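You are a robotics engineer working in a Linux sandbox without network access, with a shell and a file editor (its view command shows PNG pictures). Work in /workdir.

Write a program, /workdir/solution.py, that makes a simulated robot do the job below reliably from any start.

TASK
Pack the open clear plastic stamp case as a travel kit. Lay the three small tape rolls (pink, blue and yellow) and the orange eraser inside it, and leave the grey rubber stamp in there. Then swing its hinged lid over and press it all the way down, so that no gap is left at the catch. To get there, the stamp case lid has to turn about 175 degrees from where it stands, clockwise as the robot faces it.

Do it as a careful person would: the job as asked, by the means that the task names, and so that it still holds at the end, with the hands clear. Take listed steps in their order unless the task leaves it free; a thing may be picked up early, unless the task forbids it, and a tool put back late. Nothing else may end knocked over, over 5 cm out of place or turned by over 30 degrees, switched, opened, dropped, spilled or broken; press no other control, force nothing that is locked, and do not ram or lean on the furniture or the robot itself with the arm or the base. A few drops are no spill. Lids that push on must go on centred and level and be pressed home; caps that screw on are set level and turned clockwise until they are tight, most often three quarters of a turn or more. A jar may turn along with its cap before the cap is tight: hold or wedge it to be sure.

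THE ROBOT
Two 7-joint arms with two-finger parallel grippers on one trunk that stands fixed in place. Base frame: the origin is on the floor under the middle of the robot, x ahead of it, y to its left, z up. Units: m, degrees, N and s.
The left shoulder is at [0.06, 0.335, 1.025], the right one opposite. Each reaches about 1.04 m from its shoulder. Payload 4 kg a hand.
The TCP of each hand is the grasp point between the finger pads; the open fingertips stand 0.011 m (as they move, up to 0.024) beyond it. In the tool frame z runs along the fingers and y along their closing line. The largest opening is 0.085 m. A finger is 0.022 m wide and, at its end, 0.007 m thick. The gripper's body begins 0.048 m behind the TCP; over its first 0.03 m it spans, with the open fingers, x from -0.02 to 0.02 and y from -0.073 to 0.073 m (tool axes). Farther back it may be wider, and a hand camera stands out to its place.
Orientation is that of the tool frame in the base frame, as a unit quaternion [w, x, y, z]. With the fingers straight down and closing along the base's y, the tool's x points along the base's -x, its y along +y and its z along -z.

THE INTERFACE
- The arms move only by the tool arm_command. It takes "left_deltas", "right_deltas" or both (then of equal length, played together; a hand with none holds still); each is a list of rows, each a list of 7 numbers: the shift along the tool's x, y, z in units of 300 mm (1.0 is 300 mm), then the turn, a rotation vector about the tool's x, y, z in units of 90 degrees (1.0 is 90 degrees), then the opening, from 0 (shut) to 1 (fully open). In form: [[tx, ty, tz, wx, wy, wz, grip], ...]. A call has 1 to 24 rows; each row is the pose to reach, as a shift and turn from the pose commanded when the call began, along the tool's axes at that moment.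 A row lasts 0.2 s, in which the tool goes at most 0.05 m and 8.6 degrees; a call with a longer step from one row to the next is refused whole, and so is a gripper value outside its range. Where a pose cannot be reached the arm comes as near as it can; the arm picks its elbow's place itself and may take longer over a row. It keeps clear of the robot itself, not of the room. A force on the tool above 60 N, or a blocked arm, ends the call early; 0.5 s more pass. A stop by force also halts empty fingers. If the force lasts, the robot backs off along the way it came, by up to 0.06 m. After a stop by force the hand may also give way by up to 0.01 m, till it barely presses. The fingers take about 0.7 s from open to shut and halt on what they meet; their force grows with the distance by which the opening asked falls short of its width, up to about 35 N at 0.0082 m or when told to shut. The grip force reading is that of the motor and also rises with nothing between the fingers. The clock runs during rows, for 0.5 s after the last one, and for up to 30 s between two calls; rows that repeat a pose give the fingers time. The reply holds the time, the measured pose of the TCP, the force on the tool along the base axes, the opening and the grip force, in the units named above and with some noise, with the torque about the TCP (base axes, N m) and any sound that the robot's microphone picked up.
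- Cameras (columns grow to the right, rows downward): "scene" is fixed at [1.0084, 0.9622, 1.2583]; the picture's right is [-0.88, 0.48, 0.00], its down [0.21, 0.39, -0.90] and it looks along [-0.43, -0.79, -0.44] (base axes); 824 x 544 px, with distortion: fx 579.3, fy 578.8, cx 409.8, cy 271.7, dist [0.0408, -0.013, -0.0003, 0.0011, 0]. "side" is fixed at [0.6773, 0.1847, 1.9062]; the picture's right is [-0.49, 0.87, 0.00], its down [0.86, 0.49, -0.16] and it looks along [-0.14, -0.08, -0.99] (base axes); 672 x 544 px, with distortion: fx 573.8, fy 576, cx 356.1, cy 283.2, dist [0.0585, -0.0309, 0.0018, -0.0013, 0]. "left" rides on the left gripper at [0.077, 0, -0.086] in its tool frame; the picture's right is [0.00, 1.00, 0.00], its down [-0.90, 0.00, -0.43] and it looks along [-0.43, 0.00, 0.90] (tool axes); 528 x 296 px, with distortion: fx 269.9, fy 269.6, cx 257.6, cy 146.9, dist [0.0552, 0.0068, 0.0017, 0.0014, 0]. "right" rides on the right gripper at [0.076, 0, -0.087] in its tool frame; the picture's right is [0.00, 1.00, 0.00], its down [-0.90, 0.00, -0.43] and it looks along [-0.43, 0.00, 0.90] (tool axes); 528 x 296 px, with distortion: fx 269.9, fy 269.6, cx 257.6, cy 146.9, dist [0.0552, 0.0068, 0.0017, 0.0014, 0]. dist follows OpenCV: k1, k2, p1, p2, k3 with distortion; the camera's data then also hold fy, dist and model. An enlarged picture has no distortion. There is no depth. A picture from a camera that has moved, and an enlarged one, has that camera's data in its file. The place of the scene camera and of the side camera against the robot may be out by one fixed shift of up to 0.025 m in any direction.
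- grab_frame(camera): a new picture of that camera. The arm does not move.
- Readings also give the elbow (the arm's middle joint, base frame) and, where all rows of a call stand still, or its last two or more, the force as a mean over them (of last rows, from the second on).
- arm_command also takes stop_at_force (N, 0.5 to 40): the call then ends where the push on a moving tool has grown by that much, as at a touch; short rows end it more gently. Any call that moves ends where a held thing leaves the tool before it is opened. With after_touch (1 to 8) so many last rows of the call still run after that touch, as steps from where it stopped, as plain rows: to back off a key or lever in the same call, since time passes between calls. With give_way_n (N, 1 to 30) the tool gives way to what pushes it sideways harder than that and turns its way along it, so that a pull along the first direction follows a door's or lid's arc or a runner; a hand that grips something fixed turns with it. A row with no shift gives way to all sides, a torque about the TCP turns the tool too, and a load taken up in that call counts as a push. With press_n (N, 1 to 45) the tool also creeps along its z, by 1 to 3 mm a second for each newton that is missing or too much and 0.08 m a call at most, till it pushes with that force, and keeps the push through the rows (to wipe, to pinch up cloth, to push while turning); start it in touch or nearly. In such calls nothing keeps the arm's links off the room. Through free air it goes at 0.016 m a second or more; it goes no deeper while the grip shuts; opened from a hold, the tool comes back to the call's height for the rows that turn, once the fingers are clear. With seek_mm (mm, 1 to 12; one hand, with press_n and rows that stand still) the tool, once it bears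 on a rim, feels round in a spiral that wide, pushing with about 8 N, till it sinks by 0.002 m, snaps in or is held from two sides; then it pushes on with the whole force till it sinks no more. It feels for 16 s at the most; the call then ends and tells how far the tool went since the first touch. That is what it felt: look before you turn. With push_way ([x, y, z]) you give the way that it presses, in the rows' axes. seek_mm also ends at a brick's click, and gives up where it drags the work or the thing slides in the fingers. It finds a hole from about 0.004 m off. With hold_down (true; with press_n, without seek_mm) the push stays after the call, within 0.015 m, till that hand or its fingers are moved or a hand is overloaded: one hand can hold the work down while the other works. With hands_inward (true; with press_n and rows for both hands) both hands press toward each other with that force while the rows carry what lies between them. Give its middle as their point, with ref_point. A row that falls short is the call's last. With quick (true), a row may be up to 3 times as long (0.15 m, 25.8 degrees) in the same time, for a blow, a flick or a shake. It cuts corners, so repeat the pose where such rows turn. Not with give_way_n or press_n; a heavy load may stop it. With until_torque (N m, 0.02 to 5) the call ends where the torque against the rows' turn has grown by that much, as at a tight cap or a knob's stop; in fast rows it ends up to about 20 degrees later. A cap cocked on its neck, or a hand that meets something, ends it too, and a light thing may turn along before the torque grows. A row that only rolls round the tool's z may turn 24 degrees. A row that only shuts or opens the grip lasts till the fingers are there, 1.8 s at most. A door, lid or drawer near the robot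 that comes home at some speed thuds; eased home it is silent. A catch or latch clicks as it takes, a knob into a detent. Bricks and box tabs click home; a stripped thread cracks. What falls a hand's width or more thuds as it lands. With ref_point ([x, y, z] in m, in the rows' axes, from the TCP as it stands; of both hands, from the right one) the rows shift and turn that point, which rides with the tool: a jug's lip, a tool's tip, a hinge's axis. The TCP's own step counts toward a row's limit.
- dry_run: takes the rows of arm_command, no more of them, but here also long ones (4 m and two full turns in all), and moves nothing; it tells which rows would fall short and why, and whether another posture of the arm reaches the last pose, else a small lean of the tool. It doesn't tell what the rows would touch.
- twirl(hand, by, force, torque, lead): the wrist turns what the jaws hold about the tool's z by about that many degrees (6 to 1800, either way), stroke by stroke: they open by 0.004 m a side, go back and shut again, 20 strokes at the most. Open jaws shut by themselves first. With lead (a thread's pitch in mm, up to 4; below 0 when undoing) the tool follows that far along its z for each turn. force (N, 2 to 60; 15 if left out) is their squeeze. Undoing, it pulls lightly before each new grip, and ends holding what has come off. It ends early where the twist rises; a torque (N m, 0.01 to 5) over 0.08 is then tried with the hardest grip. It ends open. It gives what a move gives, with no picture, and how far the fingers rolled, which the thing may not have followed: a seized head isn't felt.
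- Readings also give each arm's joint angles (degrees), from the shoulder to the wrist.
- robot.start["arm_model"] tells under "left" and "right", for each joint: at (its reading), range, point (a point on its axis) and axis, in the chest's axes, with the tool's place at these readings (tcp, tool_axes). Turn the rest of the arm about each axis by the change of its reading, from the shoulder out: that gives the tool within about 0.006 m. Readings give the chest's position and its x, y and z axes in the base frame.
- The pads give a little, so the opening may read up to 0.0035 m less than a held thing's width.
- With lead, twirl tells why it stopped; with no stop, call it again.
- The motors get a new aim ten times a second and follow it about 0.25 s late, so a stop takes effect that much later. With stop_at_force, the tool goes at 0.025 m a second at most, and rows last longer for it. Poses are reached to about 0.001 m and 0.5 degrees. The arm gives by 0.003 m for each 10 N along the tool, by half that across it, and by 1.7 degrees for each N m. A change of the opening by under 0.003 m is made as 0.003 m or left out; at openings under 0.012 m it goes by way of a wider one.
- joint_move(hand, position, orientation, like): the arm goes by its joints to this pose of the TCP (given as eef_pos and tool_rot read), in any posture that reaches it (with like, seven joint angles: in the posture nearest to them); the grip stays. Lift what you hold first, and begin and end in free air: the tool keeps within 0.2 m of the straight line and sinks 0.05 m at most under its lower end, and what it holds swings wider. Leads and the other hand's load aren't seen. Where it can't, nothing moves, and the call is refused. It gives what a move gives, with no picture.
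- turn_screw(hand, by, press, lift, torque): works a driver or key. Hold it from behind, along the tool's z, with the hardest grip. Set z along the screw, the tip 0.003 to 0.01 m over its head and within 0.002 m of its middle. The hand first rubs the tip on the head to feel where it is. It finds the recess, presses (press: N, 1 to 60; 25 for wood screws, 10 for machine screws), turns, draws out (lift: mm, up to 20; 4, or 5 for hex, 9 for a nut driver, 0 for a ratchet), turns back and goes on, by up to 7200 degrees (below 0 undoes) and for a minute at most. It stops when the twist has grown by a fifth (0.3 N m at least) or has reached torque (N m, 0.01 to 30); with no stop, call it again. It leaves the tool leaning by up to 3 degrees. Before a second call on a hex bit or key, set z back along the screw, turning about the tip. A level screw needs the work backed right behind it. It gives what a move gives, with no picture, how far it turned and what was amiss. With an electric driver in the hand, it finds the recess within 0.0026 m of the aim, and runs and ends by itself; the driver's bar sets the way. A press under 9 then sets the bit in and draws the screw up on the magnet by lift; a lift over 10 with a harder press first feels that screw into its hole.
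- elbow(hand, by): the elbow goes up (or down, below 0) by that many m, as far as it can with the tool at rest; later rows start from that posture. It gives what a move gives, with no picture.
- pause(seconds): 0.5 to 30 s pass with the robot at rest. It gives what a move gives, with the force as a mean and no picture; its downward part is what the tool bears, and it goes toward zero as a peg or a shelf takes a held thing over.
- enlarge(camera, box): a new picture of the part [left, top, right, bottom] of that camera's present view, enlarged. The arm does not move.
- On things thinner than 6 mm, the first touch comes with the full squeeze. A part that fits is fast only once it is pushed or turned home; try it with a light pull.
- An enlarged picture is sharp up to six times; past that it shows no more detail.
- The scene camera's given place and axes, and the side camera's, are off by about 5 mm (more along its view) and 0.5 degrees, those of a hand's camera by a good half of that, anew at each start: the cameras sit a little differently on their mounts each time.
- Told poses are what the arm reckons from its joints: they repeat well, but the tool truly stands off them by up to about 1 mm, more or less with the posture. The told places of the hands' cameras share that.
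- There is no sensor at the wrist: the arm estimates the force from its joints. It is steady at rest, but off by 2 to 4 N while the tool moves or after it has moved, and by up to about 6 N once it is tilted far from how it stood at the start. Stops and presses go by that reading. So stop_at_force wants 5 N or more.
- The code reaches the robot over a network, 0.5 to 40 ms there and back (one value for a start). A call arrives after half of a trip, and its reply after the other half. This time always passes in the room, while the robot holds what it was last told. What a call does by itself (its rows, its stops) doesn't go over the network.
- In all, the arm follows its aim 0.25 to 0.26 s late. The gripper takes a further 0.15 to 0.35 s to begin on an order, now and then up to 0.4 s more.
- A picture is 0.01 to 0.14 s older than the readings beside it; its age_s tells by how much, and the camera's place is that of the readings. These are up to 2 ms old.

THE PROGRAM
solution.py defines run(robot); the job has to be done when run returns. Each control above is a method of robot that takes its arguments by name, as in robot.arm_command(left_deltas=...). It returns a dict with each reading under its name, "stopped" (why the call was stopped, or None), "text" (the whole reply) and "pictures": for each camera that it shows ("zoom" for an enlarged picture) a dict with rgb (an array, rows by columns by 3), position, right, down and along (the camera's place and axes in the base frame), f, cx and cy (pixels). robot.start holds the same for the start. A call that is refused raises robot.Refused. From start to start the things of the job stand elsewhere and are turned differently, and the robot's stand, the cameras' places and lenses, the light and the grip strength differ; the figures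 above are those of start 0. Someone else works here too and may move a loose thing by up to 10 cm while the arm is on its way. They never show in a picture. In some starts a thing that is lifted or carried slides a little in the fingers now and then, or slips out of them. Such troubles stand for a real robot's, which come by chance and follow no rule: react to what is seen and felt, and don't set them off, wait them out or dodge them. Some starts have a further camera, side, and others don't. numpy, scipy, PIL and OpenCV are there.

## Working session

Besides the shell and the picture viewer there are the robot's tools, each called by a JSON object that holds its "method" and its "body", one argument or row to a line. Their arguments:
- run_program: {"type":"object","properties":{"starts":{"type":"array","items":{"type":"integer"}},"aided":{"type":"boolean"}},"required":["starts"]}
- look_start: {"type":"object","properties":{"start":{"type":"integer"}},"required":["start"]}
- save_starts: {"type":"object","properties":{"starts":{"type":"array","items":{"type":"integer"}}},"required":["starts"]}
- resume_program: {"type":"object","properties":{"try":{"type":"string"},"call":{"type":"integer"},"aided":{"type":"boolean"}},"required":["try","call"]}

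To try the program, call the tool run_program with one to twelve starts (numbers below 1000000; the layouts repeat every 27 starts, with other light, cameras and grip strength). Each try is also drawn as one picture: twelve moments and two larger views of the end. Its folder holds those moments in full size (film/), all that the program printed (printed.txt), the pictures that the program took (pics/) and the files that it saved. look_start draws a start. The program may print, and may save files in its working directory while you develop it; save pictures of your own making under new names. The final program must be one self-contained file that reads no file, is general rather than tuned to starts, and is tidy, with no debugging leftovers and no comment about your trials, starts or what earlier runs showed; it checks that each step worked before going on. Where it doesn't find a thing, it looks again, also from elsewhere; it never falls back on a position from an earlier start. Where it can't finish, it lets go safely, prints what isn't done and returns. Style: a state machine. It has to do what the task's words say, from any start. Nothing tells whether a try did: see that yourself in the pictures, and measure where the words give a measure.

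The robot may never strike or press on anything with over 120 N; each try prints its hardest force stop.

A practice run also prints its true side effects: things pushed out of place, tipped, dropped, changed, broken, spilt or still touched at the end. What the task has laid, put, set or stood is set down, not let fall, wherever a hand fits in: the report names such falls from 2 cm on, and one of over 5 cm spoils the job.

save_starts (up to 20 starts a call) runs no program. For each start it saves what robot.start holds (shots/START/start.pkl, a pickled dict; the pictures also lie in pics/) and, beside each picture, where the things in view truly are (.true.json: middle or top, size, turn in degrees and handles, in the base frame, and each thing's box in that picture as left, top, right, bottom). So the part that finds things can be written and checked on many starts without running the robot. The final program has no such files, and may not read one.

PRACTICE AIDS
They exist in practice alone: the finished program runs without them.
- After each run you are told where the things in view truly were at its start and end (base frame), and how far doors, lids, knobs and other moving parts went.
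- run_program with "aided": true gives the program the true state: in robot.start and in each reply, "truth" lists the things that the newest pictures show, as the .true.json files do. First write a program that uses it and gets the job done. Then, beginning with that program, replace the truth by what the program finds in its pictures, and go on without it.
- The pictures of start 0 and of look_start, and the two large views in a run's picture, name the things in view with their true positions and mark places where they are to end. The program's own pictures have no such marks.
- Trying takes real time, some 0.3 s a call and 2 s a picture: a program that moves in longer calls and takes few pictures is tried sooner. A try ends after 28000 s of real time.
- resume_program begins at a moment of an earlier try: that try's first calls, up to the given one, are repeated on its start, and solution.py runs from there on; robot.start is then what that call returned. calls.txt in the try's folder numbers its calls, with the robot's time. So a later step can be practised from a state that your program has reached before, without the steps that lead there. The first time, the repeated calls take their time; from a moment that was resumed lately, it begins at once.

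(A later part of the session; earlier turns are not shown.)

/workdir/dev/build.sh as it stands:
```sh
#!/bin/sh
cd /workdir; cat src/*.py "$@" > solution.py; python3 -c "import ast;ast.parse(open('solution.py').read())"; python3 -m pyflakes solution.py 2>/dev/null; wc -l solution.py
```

```bash
cd /workdir && sed -n 301,600p src/50_job.py; cat dev/x_log.py
```

```text
        """Find the case, and touch a free place on its floor to learn how high the desk is."""
        self.locate_case()
        spots = self.case.to_base([(u, v, CASE_FLOOR) for u, v in product((0, -0.03, 0.03), repeat=2)])
        room = np.minimum(self.scene().distance(spots), 0.04)
        arm, pose = self.body.reach_over(spots[room.argmax()])
        arm.move(pose.shifted(0.03 * UP))
        short = self.body.feel_to(arm, pose.shifted(-0.04 * UP), force=6)
        floor = self.body.tip_height(arm)
        self.body.rise(arm)
        if short < 0.004 or short > 0.065:
            raise Setback("the tray's floor was not felt where it was seen")
        self.body.desk, self.gauged = floor - CASE_FLOOR, True
        return State.TAKE_STOCK

    def take_stock(self):
        """See what lies in the tray, and choose the next thing."""
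        self.locate_case()
        self.home = self.home or self.case
        missing = [name for name in NAMES if not self.is_packed(name)]
        to_try = [name for name in missing if self.tries[name] < TRIES]
        if not to_try and self.case_is_astray():
            return State.RETURN_CASE
        if not to_try:
            inside = all(name in self.things and self.case.depth_in_tray(self.things[name].at) > 0 for name in missing)
            return State.SWING_LID if inside else State.FINISHED
        self.name = max(to_try, key=self.urgency)
        self.tries[self.name] += 1
        return State.FIND_THING

    def urgency(self, name):
        """A thing that fell comes first, then those nearest the lid; one that has given trouble can wait."""
        by_lid = self.case.depth_under_lid(self.places[name]) if name in self.places else -9
        return by_lid + 0.6 * (name in self.fallen) - 0.1 * self.tries[name]

    # ------------------------------------------------------------ states: one thing into the tray

    def find_thing(self):
        """Look at the chosen thing from close by, and see how it lies."""
        name = self.name
        view, thing = self.body.search(name, self.places.get(name), self.spot_chosen, NEAR)
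        self.note_things(view)
        if self.case.room_beside(thing.skin()) < 0.01:
            thing = self.at_true_height(view, thing)
        self.things[name], self.places[name] = thing, thing.at
        if thing.tipped or self.case.props_up(thing) and self.tries[name] < TRIES - 2:
            return State.NUDGE
        return State.TAKE_STOCK if self.is_packed(name) else State.PICK_UP

    def at_true_height(self, view, thing):
        """Tell by a second view how high a thing lies: it may be up on the lid, the rim or another thing."""
        second = self.body.view_from_aside()
        again = self.spot_chosen(second, thing.at, 0.06)
        if not again:
            return thing
        again = replace(again, at=again.at + UP * (again.height - thing.height) / 2, tipped=thing.tipped)
        height = min(thing.at[2] + np.arange(-0.01, 0.06, 0.001),
                     key=lambda z: np.linalg.norm(raised(view, thing, z).at - raised(second, again, z).at))
        height -= self.depth_error[self.body.working_arm()]
        return raised(view, thing, height) if height > thing.at[2] + 0.005 else thing

    def nudge(self):
        """With shut fingertips, bring the thing to lie flat and free; the next look tells how it went."""
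        thing = self.things.pop(self.name)
        self.fallen[self.name] = thing.at
        start, end = nudging_stroke(thing, self.scene())
        arm, pose = self.body.reach_over(start)
        arm.move(pose.shifted(0.03 * UP))
        if self.body.feel_to(arm, pose, force=6) < 0.012:
            arm.move(arm.aim.shifted(end - start), stop_at_force=GUARD)
        self.body.rise(arm)
        return State.TAKE_STOCK

    def pick_up(self):
        """Plan, come close, look once more, grip and lift."""
        scene = self.scene(without=self.name)
        options = [pick for pick in picks(self.body.arms, self.things[self.name], scene)
                   if not any(pick.resembles(other) for other in self.spoilt)]
        plans = transfers(options, scene)
        if self.case.depth_in_tray(self.things[self.name].at) > 0 and not (plans and plans[0][0].room > 0.002):
            return State.NUDGE
        if self.case_is_in_the_way(plans):
            return State.MAKE_ROOM
        for pick, self.slot in plans:
            hover, ready, grasp = pick.poses()
            onward = carry_path(pick, self.slot, scene)[::4] + [pick.grip.pose(self.slot.thing.at, self.slot.azimuth)]
            if self.body.travel(pick.arm, [hover, ready, grasp, *onward]):
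                break
        else:
            raise Setback(f"no way to reach the {self.name} was found")
        arm = pick.arm
        arm.set_gap(pick.opening)
        if arm.move(ready):
            self.spoilt.append(pick)
            raise Setback(f"the way to the {self.name} is blocked")
        self.pick = pick = self.aimed_anew(pick)
        _, ready, grasp = pick.poses()
        arm.move(ready)
        if self.body.feel_to(arm, grasp) < 0.006:
            arm.set_gap(pick.grip.width - SQUEEZE)
            self.holding = pick.grip.holds(arm.gap)
        if not self.holding:
            arm.set_gap(pick.opening)
            arm.move(ready, step=0.01)
            self.spoilt.append(pick)
            raise Setback(f"the fingers did not get hold of the {self.name}")
        lifted = replace(grasp, gap=None).shifted(0.004 * UP)
        arm.move(lifted, lifted.shifted(pick.way_out(scene)), carry_path(pick, self.slot, scene)[0], step=0.008)
        self.check_hold()
        return State.CARRY

    def case_is_in_the_way(self, plans):
        thing = self.things[self.name]
        beside = self.case.depth_in_tray(thing.at) < 0 and not self.case.bears(thing)
        return (beside and self.case.room_beside(thing.skin()) < ELBOW_ROOM - 0.008
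                and (not plans or plans[0][0].room < 0.006) and self.tries[State.MAKE_ROOM] < TRIES)

    def aimed_anew(self, pick):
        """The pick, set right by a look from just before the thing."""
        view = self.body.look(pick.arm.hand)
        seen = self.spot(view, self.name, pick.thing.at, 0.2)
        if not seen:
            raise Setback(f"the {self.name} is no longer there")
        seen = raised(view, seen, pick.thing.at[2])
        turn = 0.0 if seen.round else wrap(seen.yaw - pick.thing.yaw, np.pi)
        self.things[self.name], self.places[self.name] = seen, seen.at
        if np.linalg.norm(seen.at - pick.thing.at) > 0.015 or abs(turn) > deg(12):
            raise Setback(f"the {self.name} has been moved")
        return replace(pick, thing=seen, azimuth=pick.azimuth + turn)

    def check_hold(self):
        arm = self.pick.arm
        if not self.pick.grip.holds(arm.gap):
            arm.rest()
            self.holding = False
            self.places[self.name] = self.fallen[self.name] = np.array([*arm.pose.at[:2], self.body.desk])
            del self.things[self.name]
            arm.set_gap(self.pick.grip.width + RELEASE)
            raise Setback(f"the {self.name} slipped out of the fingers")

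    def carry(self):
        """Carry the thing low over to its place, and see that the tray is still there."""
        arm = self.pick.arm
        stopped = arm.move(*carry_path(self.pick, self.slot, self.scene(without=self.name)))
        self.check_hold()
        if stopped:
            self.spoilt.append(self.pick)
            raise Setback(f"the carry ended early: {stopped}")
        if self.tries["walls missing"] < 3 and walls_missing(self.body.look(arm.hand), self.case):
            self.tries["walls missing"] += 1
            raise Setback("the case is not where it was")
        return State.SET_DOWN

    def set_down(self):
        """Lower the thing onto the tray's floor and let go."""
        arm, grip = self.pick.arm, self.pick.grip
        short = self.body.feel_to(arm, grip.pose(self.slot.thing.at + 0.0005 * UP, self.slot.azimuth))
        self.check_hold()
        if short > 0.02:
            raise Setback(f"the {self.name} met something above the tray's floor")
        self.let_go(self.slot.thing)
        return State.TAKE_STOCK

    def let_go(self, thing):
        self.pick.arm.set_gap(self.pick.grip.width + RELEASE)
        self.holding = False
        self.fallen.pop(self.name, None)
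        self.things[self.name], self.places[self.name] = thing, thing.at
        self.pick.arm.move(self.pick.arm.aim.shifted(0.03 * UP), step=0.015)

    def put_back(self):
        """Set the held thing down again where its carry began, or where it is if it cannot get there."""
        pick, arm = self.pick, self.pick.arm
        path = carry_path(pick, self.slot, self.scene(without=self.name))
        arm.move(*way_back(path, arm.pose))
        self.body.feel_to(arm, replace(arm.aim, at=np.array([*arm.aim.at[:2], pick.poses()[2].at[2]])))
        self.let_go(replace(pick.thing, at=pick.thing.at + (arm.pose.at - pick.poses()[2].at) * [1, 1, 0]))

    # ------------------------------------------------------------ states: moving the case

    def make_room(self):
        """Turn and shift the case, so that a thing under its lid or close by can be taken."""
        self.tries[State.MAKE_ROOM] += 1
        view = self.body.view_of(self.case.to_base([-CASE_U, 0, 0]), FAR)
        self.slide_case(place_aside(self.case, self.things[self.name], self.scene(self.name).others, view))
        return State.TAKE_STOCK

    def return_case(self):
        """Bring the case back to where it stood."""
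        self.tries[State.RETURN_CASE] += 1
        self.slide_case(self.home)
        return State.TAKE_STOCK

    def slide_case(self, goal):
        """Take the case by a wall and move it; the next look tells how far it came."""
        start, way = self.case, stages(self.case, goal, 16)
        options = [slide for slide in slides(self.body.arms, self.scene(), goal)
                   if not any(slide.resembles(other) for other in self.spoilt)]
        for slide in options[:12]:
            grasp, path = slide.pose(start), [slide.pose(stage, CASE_LIFT) for stage in way]
            if self.body.travel(slide.arm, [grasp.shifted(HOVER * UP), grasp, *path[::3]]):
                break
        else:
            raise Setback("no way to take the case was found")
        arm = slide.arm
        arm.set_gap(WALL_OPENING)
        arm.move(grasp.shifted(0.025 * UP))
        stopped = self.body.feel_to(arm, grasp) > 0.005
        if not stopped:
            arm.set_gap(0.0)
            stopped = arm.move(*path, stop_at_force=2 * GUARD)
            self.body.feel_to(arm, replace(arm.aim, at=np.array([*arm.aim.at[:2], grasp.at[2]])))
            arm.set_gap(WALL_OPENING)
            self.note_case(way[len(way_back(path, arm.pose)) - 1])
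        self.body.rise(arm)
        if stopped:
            self.spoilt.append(slide)
            raise Setback("the case could not be moved all the way")

    # ------------------------------------------------------------ states: the lid

    def swing_lid(self):
        """Take a side edge of the lid loosely between the fingers and bring it over."""
        view = self.body.view_of(self.case.to_base([-CASE_U - LID_LENGTH / 2, 0, 0]), WHOLE_CASE)
        for swing in swings(self.body.arms, self.case, view, self.spoilt)[:12]:
            (hover, before, under), arc, way_out = swing.paths()
            if self.body.travel(swing.arm, [hover, before, under, *arc[::4], *way_out]):
                break
        else:
            raise Setback("no way to swing the lid was found")
        arm = swing.arm
        arm.set_gap(hover.gap)
        arm.move(before)
        self.spoilt.append(swing)
        if self.body.feel_to(arm, under) > 0.006:
            arm.move(before)
            raise Setback("the way under the lid's edge is blocked")
        if stopped := arm.move(*arc):
            arm.move(*way_back([before, under, *arc], arm.pose))
            raise Setback(f"the swing ended early: {stopped}")
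        arm.move(way_out[0], step=0.004)
        arm.move(way_out[1])
        self.swung = True
        return State.PRESS_LID

    def press_lid(self):
        """Press the lid down by the catch, and feel whether it lies on the rim."""
        view, tray = self.locate_case()
        if lid_score(view, tray) > 2 * LID_SEEN:
            self.swung = False
            raise Setback("the lid is still open")
        arm, pose = self.body.reach_over(self.case.to_base([CASE_U - 0.025, 0, LID_TOP]))
        arm.move(pose.shifted(0.02 * UP))
        force = 15 + 5 * min(self.tries[State.PRESS_LID], 3)
        arm.move(pose.shifted(-0.0008 * force * UP), stop_at_force=force)
        gap = self.body.tip_height(arm) - self.case.at[2] - LID_TOP
        self.body.rise(arm)
        if gap < -0.006:
            self.swung = False
            raise Setback("no lid was felt over the tray")
        if gap > 0.003:
            raise Setback(f"the lid still stands {gap * 1000:.0f} mm high")
        self.pressed = True
        return State.CONFIRM

    def confirm(self):
        """A last look: the lid is over the tray, and everything is under it."""
        view, tray = self.locate_case()
        if lid_score(view, tray) > 2 * LID_SEEN:
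            self.swung = self.pressed = False
            raise Setback("the lid is open again")
        return State.FINISHED


def run(robot):
    Job(robot).run()


# ---- development logging
import time as _time, pickle as _pickle
class Spy:
    def __init__(s,r): s.r=r; s.start=r.start; s.Refused=r.Refused; s.last=r.start; s.n=0; s.log=open('log.txt','w'); s.lid=None; s.t=0; s.meta=[]; s.state=''
    def say(s,*a): print(*a,file=s.log,flush=True)
    def __getattr__(s,n):
        def f(**k):
            s.n+=1
            try: o=getattr(s.r,n)(**k)
            except s.Refused as e: s.say(f'   #{s.n} {n} REFUSED',str(e)[:200]); raise
            if n=='dry_run':
                if 'fall short' in o['text']: s.say(f'   #{s.n} dry',o['text'][:300])
                return o
            s.last=o; s.t=o.get('time_s',0)
            for t in o.get('truth',[]):
                if t['name']=='stamp case lid': s.lid=t
            h=k.get('hand') or k.get('camera') or ('left' if 'left_deltas' in k else 'right')
            snd=[l for l in o['text'].split('\n') if 'sound' in l.lower() or 'heard' in l.lower()]
            if n=='grab_frame':
                s.say(f'   #{s.n} picture',h); s.meta.append(dict(n=s.n,cam=h,state=s.state,name=s.job.name,desk=s.job.body.desk,truth=o.get('truth'),hands=[(a.pose.at,a.pose.axes,a.gap) for a in s.job.body.arms]))
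            elif h+'_eef_pos' in o:
                s.say(f"   #{s.n} {n[:5]} {h[0]} t{s.t:.0f} p{o[h+'_eef_pos']} g{o[h+'_finger_gap']} F{o[h+'_force']}",o.get('stopped') or '',*snd,(s.lid['now'],s.lid['pivot'],s.lid['axis'][:2]) if s.lid else '')
            return o
        return f
def _wrap(name):
    f=getattr(Job,name)
    def g(self):
        r=self.robot; r.state=name; r.say(name.upper(),self.name if name in('find_thing','pick_up') else '')
        try: return f(self)
        except Setback as e: r.say('  SETBACK',e); raise
        finally:
            if name=='gauge_desk': r.say('  desk',self.body.desk)
            if name in('take_stock','confirm','press_lid') and self.case: r.say('  case',self.case.at.round(4),round(np.degrees(self.case.yaw),1),{n[0]:((self.case.to_own(t.at)[:2]*1000).round().tolist(),round(t.match,2)) for n,t in self.things.items()},self.stamp and round(self.stamp.match,2))
            if name=='pick_up' and self.pick: p=self.pick; r.say('  pick',p.arm.hand,round(np.degrees(p.grip.tilt)),p.grip.width,p.grip.offset,'az',round(np.degrees(p.azimuth)),p.opening,round(p.room*1000),round(p.cost,1),p.thing.at.round(4),'slot',(self.case.to_own(self.slot.thing.at)[:2]*1000).round(),round(self.slot.cost,1))
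            if name=='swing_lid' and self.spoilt and isinstance(self.spoilt[-1],Swing): w=self.spoilt[-1]; r.say('  swing',w.arm.hand,w.side,w.radius,round(w.cost,1))
    setattr(Job,name,g)
for _s in State:
    if _s is not State.FINISHED: _wrap(_s.name.lower())
_sc=Job.slide_case
def _sc2(self,goal):
    self.robot.say('  slide',((goal.at-self.case.at)*1000).round(),round(np.degrees(goal.yaw-self.case.yaw))); return _sc(self,goal)
Job.slide_case=_sc2
def run(robot):
    global SPY
    t=_time.time(); SPY=robot=Spy(robot); SPY.job=Job(robot); SPY.job.run(); _pickle.dump(robot.meta,open('meta.pkl','wb')); robot.say('END',round(robot.t),'s sim',round(_time.time()-t),'s real')
```

```bash
cd /workdir && dev/build.sh dev/x_log.py && cat dev/seq.sh dev/sl.sh
```

```text
1733 solution.py
#!/bin/sh
for s in "$@"; do echo == $s; grep -E "DROP|SETBACK|height|picture|^[A-Z]" /workdir/runs/$s/log.txt | sed 's/ picture / /; s/  */ /g; s/TAKE_STOCK/TS/; s/FIND_THING/FT/; s/PICK_UP/PU/; s/ roll//g; s/ left//; s/ right//; s/ err.*tip//; s/SETBACK the /!/; s/fingers did not get hold.*/nohold/; s/ is in the tray, with no.*/ noroom/; s/ out of the fingers//; s/height /h/; s/CARRY/C/; s/SET_DOWN/SD/' | tr '\n' ' ' | sed 's/  */ /g' | cut -c1-1800; echo; done
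#!/bin/sh
python3 /workdir/dev/sumlog.py "$@" | tr -d '\n' | sed 's/[0-9][0-9][0-9]_start/\n/g' | sed 's/  */ /g; s/dry \(left\|right\) hand would fall short: row [0-9, ]*(row [0-9]*: \([^;(]*\)[^#!]*ano/dry(\2)/g; s/ s sim [0-9]* s real//' | cut -c1-520; echo
```

{"method": "run_program", "body": {
  "starts": [222,224,227,229,233,237,238,239,240,241,242,230],
  "aided": true
}}

```text
start 222: the program ran to its end; ended at 208 s after 120 calls; force stops 0; side effects: none; picture: runs/020_start222/film.png
truly, at the start (base frame, m): washi tape roll middle [0.81, -0.33, 0.767], turned -105.0 degrees; stamp case top [0.704, -0.091, 0.764], turned 166.0 degrees; washi tape roll middle [0.853, 0.175, 0.767], turned 154.0 degrees; washi tape roll middle [0.834, -0.262, 0.767], turned -21.0 degrees; eraser middle [0.726, 0.157, 0.766], turned -131.0 degrees; stamp case lid middle [0.884, -0.136, 0.789], turned to 175.0 degrees (shut 0.0, open 175.0)
truly, at the end (base frame, m): washi tape roll middle [0.653, -0.108, 0.771], turned -98.0 degrees; stamp case top [0.707, -0.081, 0.764], turned 168.0 degrees; washi tape roll middle [0.672, -0.031, 0.771], turned 156.0 degrees; washi tape roll middle [0.75, -0.113, 0.771], turned -59.0 degrees; eraser middle [0.701, -0.114, 0.77], turned -102.0 degrees; stamp case lid middle [0.706, -0.081, 0.781], turned to -0.0 degrees (shut 0.0, open 175.0)
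truly, parts that move: stamp case lid turns from 0 (shut) to 175 (open) degrees: 175 at the start, -0 to 175 on the way, -0 at the end; journal front pages turns from 0 (shut) to 183 (open) degrees: 180.8 at the start, 180.8 to 180.8 on the way, 180.8 at the end; written journal page turns from 0 (shut) to 181 (open) degrees: -0 at the start, -0 to -0 on the way, -0 at the end; blank journal page turns from 0 (shut) to 181 (open) degrees: -0 at the start, -0 to -0 on the way, -0 at the end; pink clip jaw turns from 0 (shut) to 34 (open) degrees: 11.9 at the start, 11.9 to 11.9 on the way, 11.9 at the end
Done: the case is packed and shut.

start 224: the program ran to its end; ended at 221 s after 125 calls; force stops 0; side effects: none; picture: runs/020_start224/film.png
truly, at the start (base frame, m): washi tape roll middle [0.731, -0.058, 0.767], turned 29.0 degrees; stamp case top [0.708, 0.141, 0.764], turned 168.0 degrees; washi tape roll middle [0.668, 0.331, 0.767], turned -118.0 degrees; washi tape roll middle [0.696, -0.152, 0.767], turned -168.0 degrees; eraser middle [0.782, 0.536, 0.766], turned 175.0 degrees; stamp case lid middle [0.89, 0.103, 0.789], turned to 175.0 degrees (shut 0.0, open 175.0)
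truly, at the end (base frame, m): washi tape roll middle [0.675, 0.104, 0.771], turned 58.0 degrees; stamp case top [0.712, 0.156, 0.764], turned 174.0 degrees; washi tape roll middle [0.671, 0.203, 0.771], turned -127.0 degrees; washi tape roll middle [0.757, 0.112, 0.771], turned -150.0 degrees; eraser middle [0.732, 0.172, 0.77], turned 174.0 degrees; stamp case lid middle [0.711, 0.156, 0.781], turned to -0.0 degrees (shut 0.0, open 175.0)
truly, parts that move: stamp case lid turns from 0 (shut) to 175 (open) degrees: 175 at the start, -0 to 175 on the way, -0 at the end; journal front pages turns from 0 (shut) to 183 (open) degrees: 180.8 at the start, 180.8 to 180.8 on the way, 180.8 at the end; pink clip jaw turns from 0 (shut) to 34 (open) degrees: 11.9 at the start, 11.9 to 11.9 on the way, 11.9 at the end; written journal page turns from 0 (shut) to 181 (open) degrees: -0 at the start, -0 to -0 on the way, -0 at the end; blank journal page turns from 0 (shut) to 181 (open) degrees: -0 at the start, -0 to -0 on the way, -0 at the end; blue paint flip lid turns from 0 (shut) to 150 (open) degrees: -0 at the start, -0 to -0 on the way, -0 at the end
Done: the case is packed and shut.

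start 227: the program ran to its end; ended at 291 s after 169 calls; force stops 0; side effects: none; picture: runs/020_start227/film.png
truly, at the start (base frame, m): washi tape roll middle [0.778, -0.334, 0.767], turned -151.0 degrees; stamp case top [0.718, -0.053, 0.766], turned -103.0 degrees; washi tape roll middle [0.66, 0.272, 0.767], turned -45.0 degrees; washi tape roll middle [0.603, -0.41, 0.767], turned 168.0 degrees; eraser middle [0.786, 0.249, 0.766], turned -178.0 degrees; stamp case lid middle [0.76, 0.128, 0.791], turned to 175.0 degrees (shut 0.0, open 175.0); cling stamp middle [0.656, 0.007, 0.766], turned -102.0 degrees
truly, at the end (base frame, m): washi tape roll middle [0.772, -0.097, 0.774], turned -171.0 degrees; stamp case top [0.724, -0.052, 0.766], turned -105.0 degrees; washi tape roll middle [0.775, -0.016, 0.774], turned -84.0 degrees; washi tape roll middle [0.72, -0.01, 0.773], turned 148.0 degrees; eraser middle [0.668, -0.079, 0.771], turned 120.0 degrees; stamp case lid middle [0.723, -0.053, 0.783], turned to -0.0 degrees (shut 0.0, open 175.0)
truly, parts that move: stamp case lid turns from 0 (shut) to 175 (open) degrees: 175 at the start, -0 to 175 on the way, -0 at the end; journal front pages turns from 0 (shut) to 183 (open) degrees: 180.8 at the start, 180.8 to 180.8 on the way, 180.8 at the end; written journal page turns from 0 (shut) to 181 (open) degrees: -0 at the start, -0 to -0 on the way, -0 at the end; pink clip jaw turns from 0 (shut) to 34 (open) degrees: 11.9 at the start, 11.9 to 11.9 on the way, 11.9 at the end
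PICK_UP: the eraser has been moved
Done: the case is packed and shut.

start 229: the program ran to its end; ended at 292 s after 175 calls; force stops 0; side effects: none; picture: runs/020_start229/film.png
truly, at the start (base frame, m): washi tape roll middle [0.839, -0.113, 0.767], turned -169.0 degrees; stamp case top [0.737, 0.105, 0.764], turned -47.0 degrees; washi tape roll middle [0.697, 0.505, 0.767], turned 32.0 degrees; washi tape roll middle [0.786, -0.318, 0.767], turned 159.0 degrees; eraser middle [0.693, 0.336, 0.766], turned 20.0 degrees; stamp case lid middle [0.612, 0.241, 0.789], turned to 175.0 degrees (shut 0.0, open 175.0)
truly, at the end (base frame, m): washi tape roll middle [0.796, 0.11, 0.771], turned -162.0 degrees; stamp case top [0.739, 0.109, 0.764], turned -49.0 degrees; washi tape roll middle [0.739, 0.044, 0.771], turned -2.0 degrees; washi tape roll middle [0.702, 0.122, 0.771], turned -175.0 degrees; eraser middle [0.748, 0.17, 0.77], turned -4.0 degrees; stamp case lid middle [0.739, 0.109, 0.781], turned to -0.0 degrees (shut 0.0, open 175.0)
truly, parts that move: stamp case lid turns from 0 (shut) to 175 (open) degrees: 175 at the start, -0 to 175 on the way, -0 at the end; journal front pages turns from 0 (shut) to 183 (open) degrees: 180.8 at the start, 180.8 to 180.8 on the way, 180.8 at the end; pink clip jaw turns from 0 (shut) to 34 (open) degrees: 11.9 at the start, 11.9 to 11.9 on the way, 11.9 at the end; written journal page turns from 0 (shut) to 181 (open) degrees: -0 at the start, -0 to -0 on the way, -0 at the end; blank journal page turns from 0 (shut) to 181 (open) degrees: -0 at the start, -0 to -0 on the way, -0 at the end
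PICK_UP: the eraser slipped out of the fingers
PICK_UP: the blue roll has been moved
CARRY: the yellow roll slipped out of the fingers
Done: the case is packed and shut.

start 233: the program ran to its end; ended at 214 s after 120 calls; force stops 0; side effects: none; picture: runs/020_start233/film.png
truly, at the start (base frame, m): washi tape roll middle [0.206, -0.646, 0.767], turned 172.0 degrees; stamp case top [0.495, -0.356, 0.764], turned 142.0 degrees; washi tape roll middle [0.58, -0.189, 0.767], turned -14.0 degrees; washi tape roll middle [0.11, -0.663, 0.767], turned 28.0 degrees; eraser middle [0.724, -0.219, 0.766], turned 45.0 degrees; stamp case lid middle [0.642, -0.47, 0.789], turned to 175.0 degrees (shut 0.0, open 175.0); cling stamp middle [0.575, -0.325, 0.765], turned 144.0 degrees; stamp case middle [0.495, -0.356, 0.77], turned 142.0 degrees
truly, at the end (base frame, m): washi tape roll middle [0.485, -0.288, 0.771], turned -149.0 degrees; stamp case top [0.502, -0.348, 0.764], turned 146.0 degrees; washi tape roll middle [0.439, -0.354, 0.771], turned -34.0 degrees; washi tape roll middle [0.537, -0.353, 0.771], turned 101.0 degrees; eraser middle [0.514, -0.415, 0.77], turned 33.0 degrees; stamp case lid middle [0.501, -0.348, 0.781], turned to -0.0 degrees (shut 0.0, open 175.0); stamp case middle [0.502, -0.348, 0.77], turned 146.0 degrees; cling stamp middle [0.58, -0.312, 0.765], turned 147.0 degrees
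truly, parts that move: stamp case lid turns from 0 (shut) to 175 (open) degrees: 175 at the start, -0 to 175 on the way, -0 at the end; journal front pages turns from 0 (shut) to 183 (open) degrees: 180.8 at the start, 180.8 to 180.8 on the way, 180.8 at the end; pink clip jaw turns from 0 (shut) to 34 (open) degrees: 11.9 at the start, 11.9 to 11.9 on the way, 11.9 at the end; written journal page turns from 0 (shut) to 181 (open) degrees: -0 at the start, -0 to -0 on the way, -0 at the end; blank journal page turns from 0 (shut) to 181 (open) degrees: -0 at the start, -0 to -0 on the way, -0 at the end
Done: the case is packed and shut.

start 237: the program ran to its end; ended at 240 s after 139 calls; force stops 0; side effects: none; picture: runs/020_start237/film.png
truly, at the start (base frame, m): washi tape roll middle [0.633, -0.215, 0.767], turned 154.0 degrees; stamp case top [0.676, 0.169, 0.764], turned 80.0 degrees; washi tape roll middle [0.636, 0.475, 0.767], turned -18.0 degrees; washi tape roll middle [0.789, -0.236, 0.767], turned 155.0 degrees; eraser middle [0.703, 0.557, 0.766], turned 53.0 degrees; stamp case lid middle [0.643, -0.014, 0.789], turned to 175.0 degrees (shut 0.0, open 175.0)
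truly, at the end (base frame, m): washi tape roll middle [0.648, 0.12, 0.771], turned -164.0 degrees; stamp case top [0.693, 0.163, 0.764], turned 82.0 degrees; washi tape roll middle [0.753, 0.195, 0.771], turned -31.0 degrees; washi tape roll middle [0.66, 0.207, 0.771], turned -155.0 degrees; eraser middle [0.711, 0.128, 0.77], turned 81.0 degrees; stamp case lid middle [0.693, 0.164, 0.781], turned to -0.0 degrees (shut 0.0, open 175.0)
truly, parts that move: stamp case lid turns from 0 (shut) to 175 (open) degrees: 175 at the start, -0 to 175 on the way, -0 at the end; journal front pages turns from 0 (shut) to 183 (open) degrees: 180.8 at the start, 180.8 to 180.8 on the way, 180.8 at the end; pink clip jaw turns from 0 (shut) to 34 (open) degrees: 11.9 at the start, 11.9 to 11.9 on the way, 11.9 at the end; written journal page turns from 0 (shut) to 181 (open) degrees: -0 at the start, -0 to -0 on the way, -0 at the end
PICK_UP: the yellow roll is no longer there
Done: the case is packed and shut.

start 238: the program ran to its end; ended at 234 s after 128 calls; force stops 0; side effects: none; picture: runs/020_start238/film.png
truly, at the start (base frame, m): washi tape roll middle [0.714, -0.335, 0.767], turned -114.0 degrees; stamp case top [0.685, -0.136, 0.764], turned -70.0 degrees; washi tape roll middle [0.62, 0.18, 0.767], turned -144.0 degrees; washi tape roll middle [0.772, -0.437, 0.767], turned -120.0 degrees; eraser middle [0.762, 0.377, 0.766], turned -57.0 degrees; stamp case lid middle [0.621, 0.038, 0.789], turned to 175.0 degrees (shut 0.0, open 175.0); cling stamp middle [0.601, -0.12, 0.765], turned -69.0 degrees
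truly, at the end (base frame, m): washi tape roll middle [0.764, -0.147, 0.771], turned -91.0 degrees; stamp case top [0.702, -0.131, 0.764], turned -73.0 degrees; washi tape roll middle [0.726, -0.077, 0.771], turned -156.0 degrees; washi tape roll middle [0.681, -0.114, 0.771], turned -109.0 degrees; eraser middle [0.668, -0.187, 0.77], turned -51.0 degrees; stamp case lid middle [0.703, -0.132, 0.781], turned to -0.0 degrees (shut 0.0, open 175.0)
truly, parts that move: stamp case lid turns from 0 (shut) to 175 (open) degrees: 175 at the start, -0 to 175 on the way, -0 at the end; journal front pages turns from 0 (shut) to 183 (open) degrees: 180.8 at the start, 180.8 to 180.8 on the way, 180.8 at the end; written journal page turns from 0 (shut) to 181 (open) degrees: -0 at the start, -0 to -0 on the way, -0 at the end; pink clip jaw turns from 0 (shut) to 34 (open) degrees: 11.9 at the start, 11.9 to 11.9 on the way, 11.9 at the end; blue paint flip lid turns from 0 (shut) to 150 (open) degrees: -0 at the start, -0 to -0 on the way, -0 at the end
Done: the case is packed and shut.

start 239: the program ran to its end; ended at 246 s after 138 calls; force stops 0; side effects: none; picture: runs/020_start239/film.png
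truly, at the start (base frame, m): washi tape roll middle [0.736, -0.223, 0.767], turned -165.0 degrees; stamp case top [0.69, 0.087, 0.766], turned -17.0 degrees; washi tape roll middle [0.724, 0.352, 0.767], turned -54.0 degrees; washi tape roll middle [0.66, -0.279, 0.767], turned -164.0 degrees; eraser middle [0.638, 0.445, 0.766], turned -41.0 degrees; stamp case lid middle [0.513, 0.142, 0.787], turned to 175.0 degrees (shut 0.0, open 175.0)
truly, at the end (base frame, m): washi tape roll middle [0.657, 0.086, 0.773], turned -135.0 degrees; stamp case top [0.693, 0.092, 0.766], turned -18.0 degrees; washi tape roll middle [0.661, 0.145, 0.773], turned -70.0 degrees; washi tape roll middle [0.718, 0.035, 0.774], turned -151.0 degrees; eraser middle [0.751, 0.133, 0.772], turned -18.0 degrees; stamp case lid middle [0.693, 0.092, 0.783], turned to -0.0 degrees (shut 0.0, open 175.0)
truly, parts that move: stamp case lid turns from 0 (shut) to 175 (open) degrees: 175 at the start, -0 to 175 on the way, -0 at the end; journal front pages turns from 0 (shut) to 183 (open) degrees: 180.8 at the start, 180.8 to 180.8 on the way, 180.8 at the end; pink clip jaw turns from 0 (shut) to 34 (open) degrees: 11.9 at the start, 11.9 to 11.9 on the way, 11.9 at the end; written journal page turns from 0 (shut) to 181 (open) degrees: -0 at the start, -0 to -0 on the way, -0 at the end
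PICK_UP: the pink roll is no longer there
Done: the case is packed and shut.

start 240: the program ran to its end; ended at 240 s after 140 calls; force stops 0; side effects: none; picture: runs/020_start240/film.png
truly, at the start (base frame, m): washi tape roll middle [0.642, -0.227, 0.767], turned -68.0 degrees; stamp case top [0.776, 0.013, 0.766], turned -55.0 degrees; washi tape roll middle [0.658, 0.347, 0.767], turned 4.0 degrees; washi tape roll middle [0.724, -0.423, 0.767], turned 56.0 degrees; eraser middle [0.822, 0.214, 0.766], turned 74.0 degrees; stamp case lid middle [0.669, 0.166, 0.787], turned to 175.0 degrees (shut 0.0, open 175.0)
truly, at the end (base frame, m): washi tape roll middle [0.843, 0.026, 0.774], turned -64.0 degrees; stamp case top [0.78, 0.018, 0.766], turned -51.0 degrees; washi tape roll middle [0.78, 0.077, 0.773], turned -8.0 degrees; washi tape roll middle [0.752, 0.025, 0.773], turned 96.0 degrees; eraser middle [0.785, -0.043, 0.772], turned 61.0 degrees; stamp case lid middle [0.781, 0.018, 0.783], turned to -0.0 degrees (shut 0.0, open 175.0)
truly, parts that move: stamp case lid turns from 0 (shut) to 175 (open) degrees: 175 at the start, -0 to 175 on the way, -0 at the end; journal front pages turns from 0 (shut) to 183 (open) degrees: 180.8 at the start, 180.8 to 180.8 on the way, 180.8 at the end; written journal page turns from 0 (shut) to 181 (open) degrees: -0 at the start, -0 to -0 on the way, -0 at the end; pink clip jaw turns from 0 (shut) to 34 (open) degrees: 11.9 at the start, 11.9 to 11.9 on the way, 11.9 at the end; blank journal page turns from 0 (shut) to 181 (open) degrees: -0 at the start, -0 to -0 on the way, -0 at the end
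Done: the case is packed and shut.

start 241: the program ran to its end; ended at 281 s after 161 calls; force stops 0; side effects: none; picture: runs/020_start241/film.png
truly, at the start (base frame, m): washi tape roll middle [0.62, -0.092, 0.767], turned -118.0 degrees; stamp case top [0.725, 0.237, 0.766], turned -69.0 degrees; washi tape roll middle [0.612, 0.48, 0.767], turned 72.0 degrees; washi tape roll middle [0.746, -0.114, 0.767], turned 83.0 degrees; eraser middle [0.703, 0.607, 0.766], turned -140.0 degrees; stamp case lid middle [0.659, 0.411, 0.787], turned to 175.0 degrees (shut 0.0, open 175.0)
truly, at the end (base frame, m): washi tape roll middle [0.796, 0.228, 0.774], turned -72.0 degrees; stamp case top [0.733, 0.239, 0.766], turned -73.0 degrees; washi tape roll middle [0.701, 0.187, 0.773], turned 119.0 degrees; washi tape roll middle [0.708, 0.267, 0.773], turned 129.0 degrees; eraser middle [0.764, 0.301, 0.772], turned -140.0 degrees; stamp case lid middle [0.733, 0.238, 0.783], turned to -0.0 degrees (shut 0.0, open 175.0)
truly, parts that move: stamp case lid turns from 0 (shut) to 175 (open) degrees: 175 at the start, -0 to 175 on the way, -0 at the end; journal front pages turns from 0 (shut) to 183 (open) degrees: 180.8 at the start, 180.8 to 180.8 on the way, 180.8 at the end; pink clip jaw turns from 0 (shut) to 34 (open) degrees: 11.9 at the start, 11.9 to 11.9 on the way, 11.9 at the end; written journal page turns from 0 (shut) to 181 (open) degrees: -0 at the start, -0 to -0 on the way, -0 at the end
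Done: the case is packed and shut.

start 242: the program ran to its end; ended at 263 s after 154 calls; force stops 0; side effects: none; picture: runs/020_start242/film.png
truly, at the start (base frame, m): washi tape roll middle [0.789, -0.239, 0.767], turned 11.0 degrees; stamp case top [0.764, 0.028, 0.766], turned -142.0 degrees; washi tape roll middle [0.824, 0.29, 0.767], turned 99.0 degrees; washi tape roll middle [0.832, -0.403, 0.767], turned -28.0 degrees; eraser middle [0.789, 0.213, 0.766], turned 62.0 degrees; stamp case lid middle [0.911, 0.141, 0.791], turned to 175.0 degrees (shut 0.0, open 175.0)
truly, at the end (base frame, m): washi tape roll middle [0.826, 0.015, 0.774], turned 44.0 degrees; stamp case top [0.763, 0.02, 0.766], turned -144.0 degrees; washi tape roll middle [0.702, 0.027, 0.772], turned 93.0 degrees; washi tape roll middle [0.733, -0.029, 0.773], turned -2.0 degrees; eraser middle [0.779, -0.041, 0.772], turned 57.0 degrees; stamp case lid middle [0.762, 0.02, 0.783], turned to -0.0 degrees (shut 0.0, open 175.0)
truly, parts that move: stamp case lid turns from 0 (shut) to 175 (open) degrees: 175 at the start, -0 to 175 on the way, -0 at the end; journal front pages turns from 0 (shut) to 183 (open) degrees: 180.8 at the start, 180.8 to 180.8 on the way, 180.8 at the end; pink clip jaw turns from 0 (shut) to 34 (open) degrees: 11.9 at the start, 11.9 to 11.9 on the way, 11.9 at the end; written journal page turns from 0 (shut) to 181 (open) degrees: -0 at the start, -0 to -0 on the way, -0 at the end; blank journal page turns from 0 (shut) to 181 (open) degrees: -0 at the start, -0 to -0 on the way, -0 at the end; heat tool switch slides from 0 (shut) to 12 (open) mm: 0 at the start, 0 to 0 on the way, 0 at the end; blue paint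 flip lid turns from 0 (shut) to 150 (open) degrees: -0 at the start, -0 to -0 on the way, -0 at the end
Done: the case is packed and shut.

start 230: the program ran to its end; ended at 239 s after 136 calls; force stops 0; side effects: none; picture: runs/020_start230/film.png
truly, at the start (base frame, m): washi tape roll middle [0.63, -0.112, 0.767], turned 92.0 degrees; stamp case top [0.682, 0.178, 0.764], turned 116.0 degrees; washi tape roll middle [0.722, 0.401, 0.767], turned -113.0 degrees; washi tape roll middle [0.622, -0.329, 0.767], turned 87.0 degrees; eraser middle [0.586, 0.48, 0.766], turned 31.0 degrees; stamp case lid middle [0.764, 0.012, 0.789], turned to 175.0 degrees (shut 0.0, open 175.0)
truly, at the end (base frame, m): washi tape roll middle [0.677, 0.117, 0.771], turned 85.0 degrees; stamp case top [0.691, 0.18, 0.764], turned 117.0 degrees; washi tape roll middle [0.716, 0.236, 0.771], turned -126.0 degrees; washi tape roll middle [0.631, 0.183, 0.771], turned 122.0 degrees; eraser middle [0.713, 0.173, 0.77], turned -41.0 degrees; stamp case lid middle [0.691, 0.181, 0.781], turned to -0.0 degrees (shut 0.0, open 175.0)
truly, parts that move: stamp case lid turns from 0 (shut) to 175 (open) degrees: 175 at the start, -0 to 175 on the way, -0 at the end; journal front pages turns from 0 (shut) to 183 (open) degrees: 180.8 at the start, 180.8 to 180.8 on the way, 180.8 at the end; pink clip jaw turns from 0 (shut) to 34 (open) degrees: 11.9 at the start, 11.9 to 11.9 on the way, 11.9 at the end; written journal page turns from 0 (shut) to 181 (open) degrees: -0 at the start, -0 to -0 on the way, -0 at the end
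PICK_UP: the eraser has been moved
Done: the case is packed and shut.
```

View /workdir/runs/020_start229/film.png

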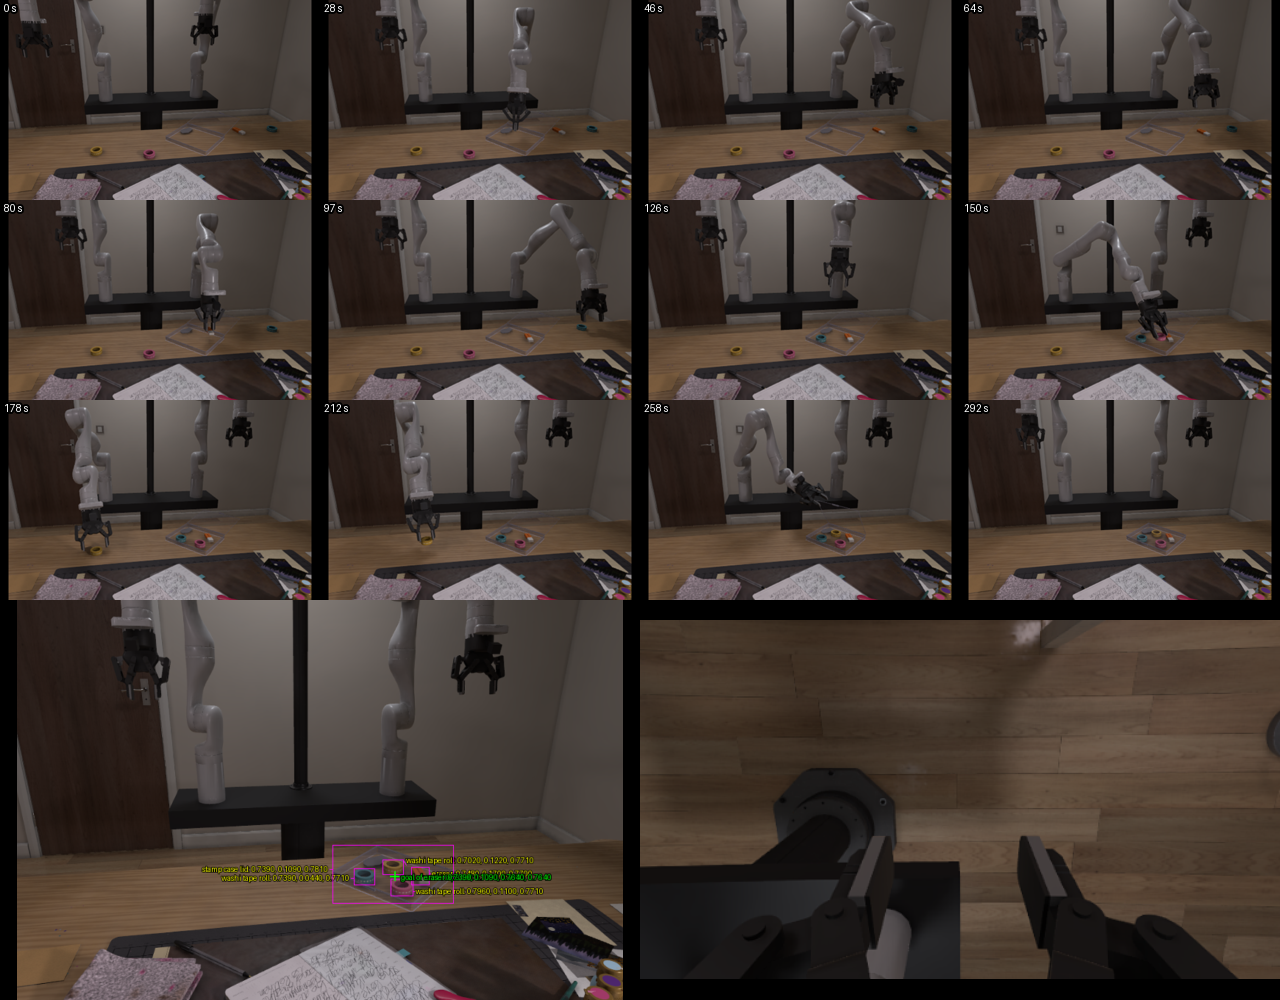

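```bash
cd /workdir && dev/sl.sh 020; grep -h -i "sound\|heard" runs/020_start2*/log.txt | cut -c1-220 | head -40
```

```text
222 desk-0.2 rt48r9 rt24r36 lt36r60 lt36r92 #106<click> swing right 1 0.14 2.9 END 208 drift pre 1 swing 12mm 2deg; after swing -0.0 end -0.0
224 desk-0.2 rt24r38 lt12r26 lt36r80 lt24r147 #111<click> swing right 1 0.08 6.3 END 221 drift pre 1 swing 24mm 5deg; after swing -0.0 end -0.0
227 desk+1.4 slide [0. 0. 0.] 35 lt24r13 !!PICK_UP the eraser has been moved lt24r13 lt24r9 rt36r116 rt24r187 slide [ 0. -2. 0.] -35 #154<click> swing left -1 0.165 0.0 END 291 drift pre 3 swing 6mm -1deg; after swing -0.0 end -0.0
229 desk+0.4 #27[PICK_UP:the held thing left the tool; the comman] !!PICK_UP the eraser slipped out of the fingers lt12r12 lt12r16 !!PICK_UP the blue roll has been moved lt12r16 lt24r14 rt48r55 rt36r210 #120[CARRY:the held thing left the tool; the comman] !!CARRY the yellow roll slipped out of the fingers rt36r185 #160<click> swing right -1 0.165 0.0 END 292 drift pre 1 swing 6mm -2deg; after swing -0.0 end -0.0
230 desk+0.3 lt24r22 rt24r102 lt12r47 !!PICK_UP the eraser has been moved lt12r47 lt12r177 #122<click> swing right 1 0.165 0.0 END 239 drift pre 1 swing 9mm 1deg; after swing -0.0 end -0.0
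233 desk-0.3 rt0r38 rt12r71 rt0r29 rt0r200 #106<click> swing right 1 0.08 5.7 END 214 drift pre 2 swing 14mm 3deg; after swing -0.0 end -0.0
237 desk-0.1 rt24r36 !!PICK_UP the yellow roll is no longer there rt24r36 rt36r15 lt24r36 lt24r222 #114 joint_move REFUSED it found no way there; nothing moved #115 joint_move REFUSED it found no way there; nothing moved #125<click> swing right 1 0.14 7.2 END 240 drift pre 2 swing 20mm 2deg; after swing -0.0 end -0.0
238 desk+0.1 lt24r13 lt36r106 rt24r41 rt24r146 #104 dry left hand would fall short: row 19 (row 19: joint 4 at its end (1 is at the shoulder); short by 0.02 m and 222.0 degrees; #105 joint_move REFUSED it found no way there; nothing moved #114<click> swing left -1 0.08 11.4 END 234 drift pre 2 swing 22mm -4deg; after swing -0.0 end -0.0
239 desk+1.8 lt12r67 lt24r101 !!PICK_UP the pink roll is no longer there lt24r101 rt24r63 rt24r90 #123<click> swing right -1 0.165 0.8 END 246 drift pre 2 swing 7mm -1deg; after swing -0.0 end -0.0
240 desk+1.5 slide [0. 0. 0.] 10 lt24r16 lt36r13 rt36r99 rt24r199 #125<click> swing right -1 0.11 2.8 END 240 drift pre 19 swing 18mm 4deg; after swing -0.0 end -0.0
241 desk+1.7 slide [0. 0. 0.] -35 lt24r14 lt12r27 lt24r181 lt36r170 slide [-5. -3. 0.] 35 #136 dry left hand would fall short: row 20 (row 20: joint 5, 7 at its end (1 is at the shoulder); short by 0.002 m and 3.0 degree #138 dry left hand would fall short: row 20 (row 20: joint 5, 7 at its end (1 is at the shoulder); short by 0.002 m and 3.0 degree #147<click> swing left -1 0.14 4.2 END 281 drift pre 1 swing 13mm -4deg; after swing -0.0 end -0.0
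242 desk+1.3 slide [0. 0. 0.] -20 lt24r16 lt36r26 rt36r83 rt36r164 slide [-3. -3. 0.] 20 #139<click> swing left -1 0.165 0.0 END 262 drift pre 3 swing 8mm -2deg; after swing -0.0 end -0.0

   #106 arm_c r t181 p[0.6337, -0.1954, 0.825] g0.053 F[0.6, 1.3, 3.7]  heard: click (-0.0, [0.796, -0.101, 0.781], [0.21, 0.98])
   #111 arm_c r t196 p[0.7127, 0.0199, 0.8255] g0.0532 F[-4.4, 0.8, 0.7]  heard: click (-0.0, [0.802, 0.146, 0.781], [0.11, 0.99])
   #154 arm_c l t261 p[0.5911, -0.089, 0.8273] g0.0532 F[-0.7, 0.7, 0.9]  heard: click (-0.0, [0.746, 0.037, 0.783], [-0.97, 0.25])
   #160 arm_c r t264 p[0.6966, -0.0267, 0.8257] g0.0528 F[1.7, 0.2, 2.8]  heard: click (-0.0, [0.678, 0.179, 0.781], [-0.75, -0.66])
   #122 arm_c r t215 p[0.5481, 0.1859, 0.8255] g0.0531 F[2.0, -0.1, -1.7]  heard: click (-0.0, [0.731, 0.098, 0.781], [0.89, 0.45])
   #106 arm_c r t189 p[0.4428, -0.4647, 0.825] g0.0525 F[1.4, 4.6, 0.1]  heard: click (-0.0, [0.578, -0.401, 0.781], [0.57, 0.82])
   #125 arm_c r t216 p[0.5678, 0.2393, 0.8253] g0.0525 F[1.6, -0.9, 2.1]  heard: click (-0.0, [0.678, 0.072, 0.781], [0.99, -0.14])
   #114 arm_c l t207 p[0.5658, -0.164, 0.8285] g0.0533 F[0.4, 1.0, -0.5]  heard: click (-0.0, [0.675, -0.043, 0.781], [-0.96, -0.29])
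   #123 arm_c r t213 p[0.7204, -0.0491, 0.8271] g0.0528 F[1.8, 2.6, 1.4]  heard: click (-0.0, [0.604, 0.12, 0.781], [-0.31, -0.95])
   #125 arm_c r t216 p[0.6944, -0.0838, 0.8267] g0.0524 F[0.5, -0.5, 0.3]  heard: click (-0.0, [0.721, 0.09, 0.782], [-0.77, -0.63])
   #147 arm_c l t256 p[0.6343, 0.1567, 0.8271] g0.0528 F[0.5, 0.6, 2.9]  heard: click (-0.0, [0.703, 0.328, 0.782], [-0.95, -0.3])
   #139 arm_c l t237 p[0.6373, 0.0807, 0.8261] g0.0531 F[-0.5, -0.9, -0.4]  heard: click (-0.0, [0.838, 0.075, 0.784], [-0.59, 0.81])
```

```bash
cd /workdir && cat dev/t_prop.py; nproc
```

```text
exec(open('/workdir/dev/lib.py').read())
from multiprocessing import Pool
class R: pass
def one(seed):
    rnd=np.random.default_rng(seed); s=seed%27
    d,T=load(s); r=R(); r.start=d; arms=[Arm(r,h) for h in('left','right')]; case=startcase(T)
    things=[Thing('pink roll',np.array([*t['centre'][:2],0.76])) for t in T['rolls']]+[Thing('eraser',np.array([*T['eraser']['centre'][:2],0.76]),deg(T['eraser']['yaw']))]
    for _ in range(3000):
        k=rnd.integers(4); th=things[k]; th=replace(th,at=th.at+rnd.uniform(0.03,0.1)*heading(rnd.uniform(0,7)),yaw=th.yaw+rnd.uniform(-0.5,0.5))
        oth=things[:k]+things[k+1:]; sc=Scene(case,oth)
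        if sc.distance(th.skin()).min()>0.003 and case.depth_in_tray(th.at)<0 and case.room_beside(th.skin())<0.03: break
    else: return None
    t0=time.time(); plans=transfers(picks(arms,th,sc),sc); dt=time.time()-t0
    own=(case.to_own(th.at)[:2]*1000).round()
    if case.room_beside(th.skin())<ELBOW_ROOM-0.008 and (not plans or plans[0][0].room<0.006):
        a=place_aside(case,th,oth,None); return (seed,s,th.name[0],own,'room',round(np.degrees(a.yaw-case.yaw)),round(a.room_beside(th.skin())*1000),len(slides(arms,sc,a)))
    if not plans: return (seed,s,th.name[0],own,'NOPLAN')
    p,sl=plans[0]; hover,ready,grasp=p.poses(); path=carry_path(p,sl,sc); wo=p.way_out(sc)
    lifted=grasp.shifted(0.004*UP); P=[grasp,lifted,lifted.shifted(wo),*path,p.grip.pose(sl.thing.at,sl.azimuth)]
    P=[q for a,b in zip(P,P[1:]) for q in between(a,b,0.003,0.05)]
    held=(th.skin()-grasp.at)@grasp.axes; pts=np.vstack([held,hand_points(p.grip.width)])
    lid=min(case.lid_distance(q.to_base(pts)).min() for q in P); rest=min(sc.distance(q.to_base(pts),lid=False).min() for q in P)
    down=min(sc.distance(q.to_base(hand_points(p.opening))).min() for q in between(hover,grasp,0.003,1))
    return (seed,s,th.name[0],own,'pick',round(np.degrees(p.grip.tilt)),round(p.room*1000),'out',round(np.linalg.norm(wo)*1000),'lid',round(lid*1000),'rest',round(rest*1000),'down',round(down*1000),round(dt,1))
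if __name__=='__main__':
    with Pool(2) as pl: Rr=[r for r in pl.map(one,range(int(sys.argv[1]),int(sys.argv[2]))) if r]
    pickle.dump(Rr,open('/tmp/prop.pkl','wb'))
    print(Counter(r[4] for r in Rr))
    for r in Rr:
        if r[4]=='NOPLAN' or r[4]=='room' and (r[6]<28 or r[7]<6) or r[4]=='pick' and (min(r[10],r[12])<3 or r[14]<1 or r[8]>90): print(*r)
2
```

```bash
cd /workdir && timeout 570 python3 dev/t_prop.py 0 540
```

```text
Counter({'pick': 326, 'room': 154})
79 25 p [-296.   48.] pick 0 7 out 16 lid -2 rest 12 down 3 2.1
150 15 e [-145.   98.] pick 60 8 out 48 lid 2 rest 16 down 5 3.5
209 20 e [-327.  -23.] pick 24 5 out 4 lid 8 rest 18 down 0 2.3
222 6 p [-133.  124.] pick 60 6 out 12 lid 2 rest 6 down 8 1.1
250 7 p [-308.   63.] pick 12 9 out 8 lid 2 rest 16 down 1 1.4
274 4 p [-125. -117.] pick 0 6 out 20 lid 2 rest 6 down 6 2.4
403 25 p [-297.  -19.] pick 0 7 out 16 lid -3 rest 18 down 4 2.3
415 10 p [-297.   55.] pick 0 7 out 16 lid -3 rest 18 down 3 2.2
446 14 p [-158.  115.] pick 60 7 out 20 lid 1 rest 18 down 9 2.7
468 9 p [-111.  123.] pick 36 9 out 12 lid 2 rest 8 down 14 0.8
```

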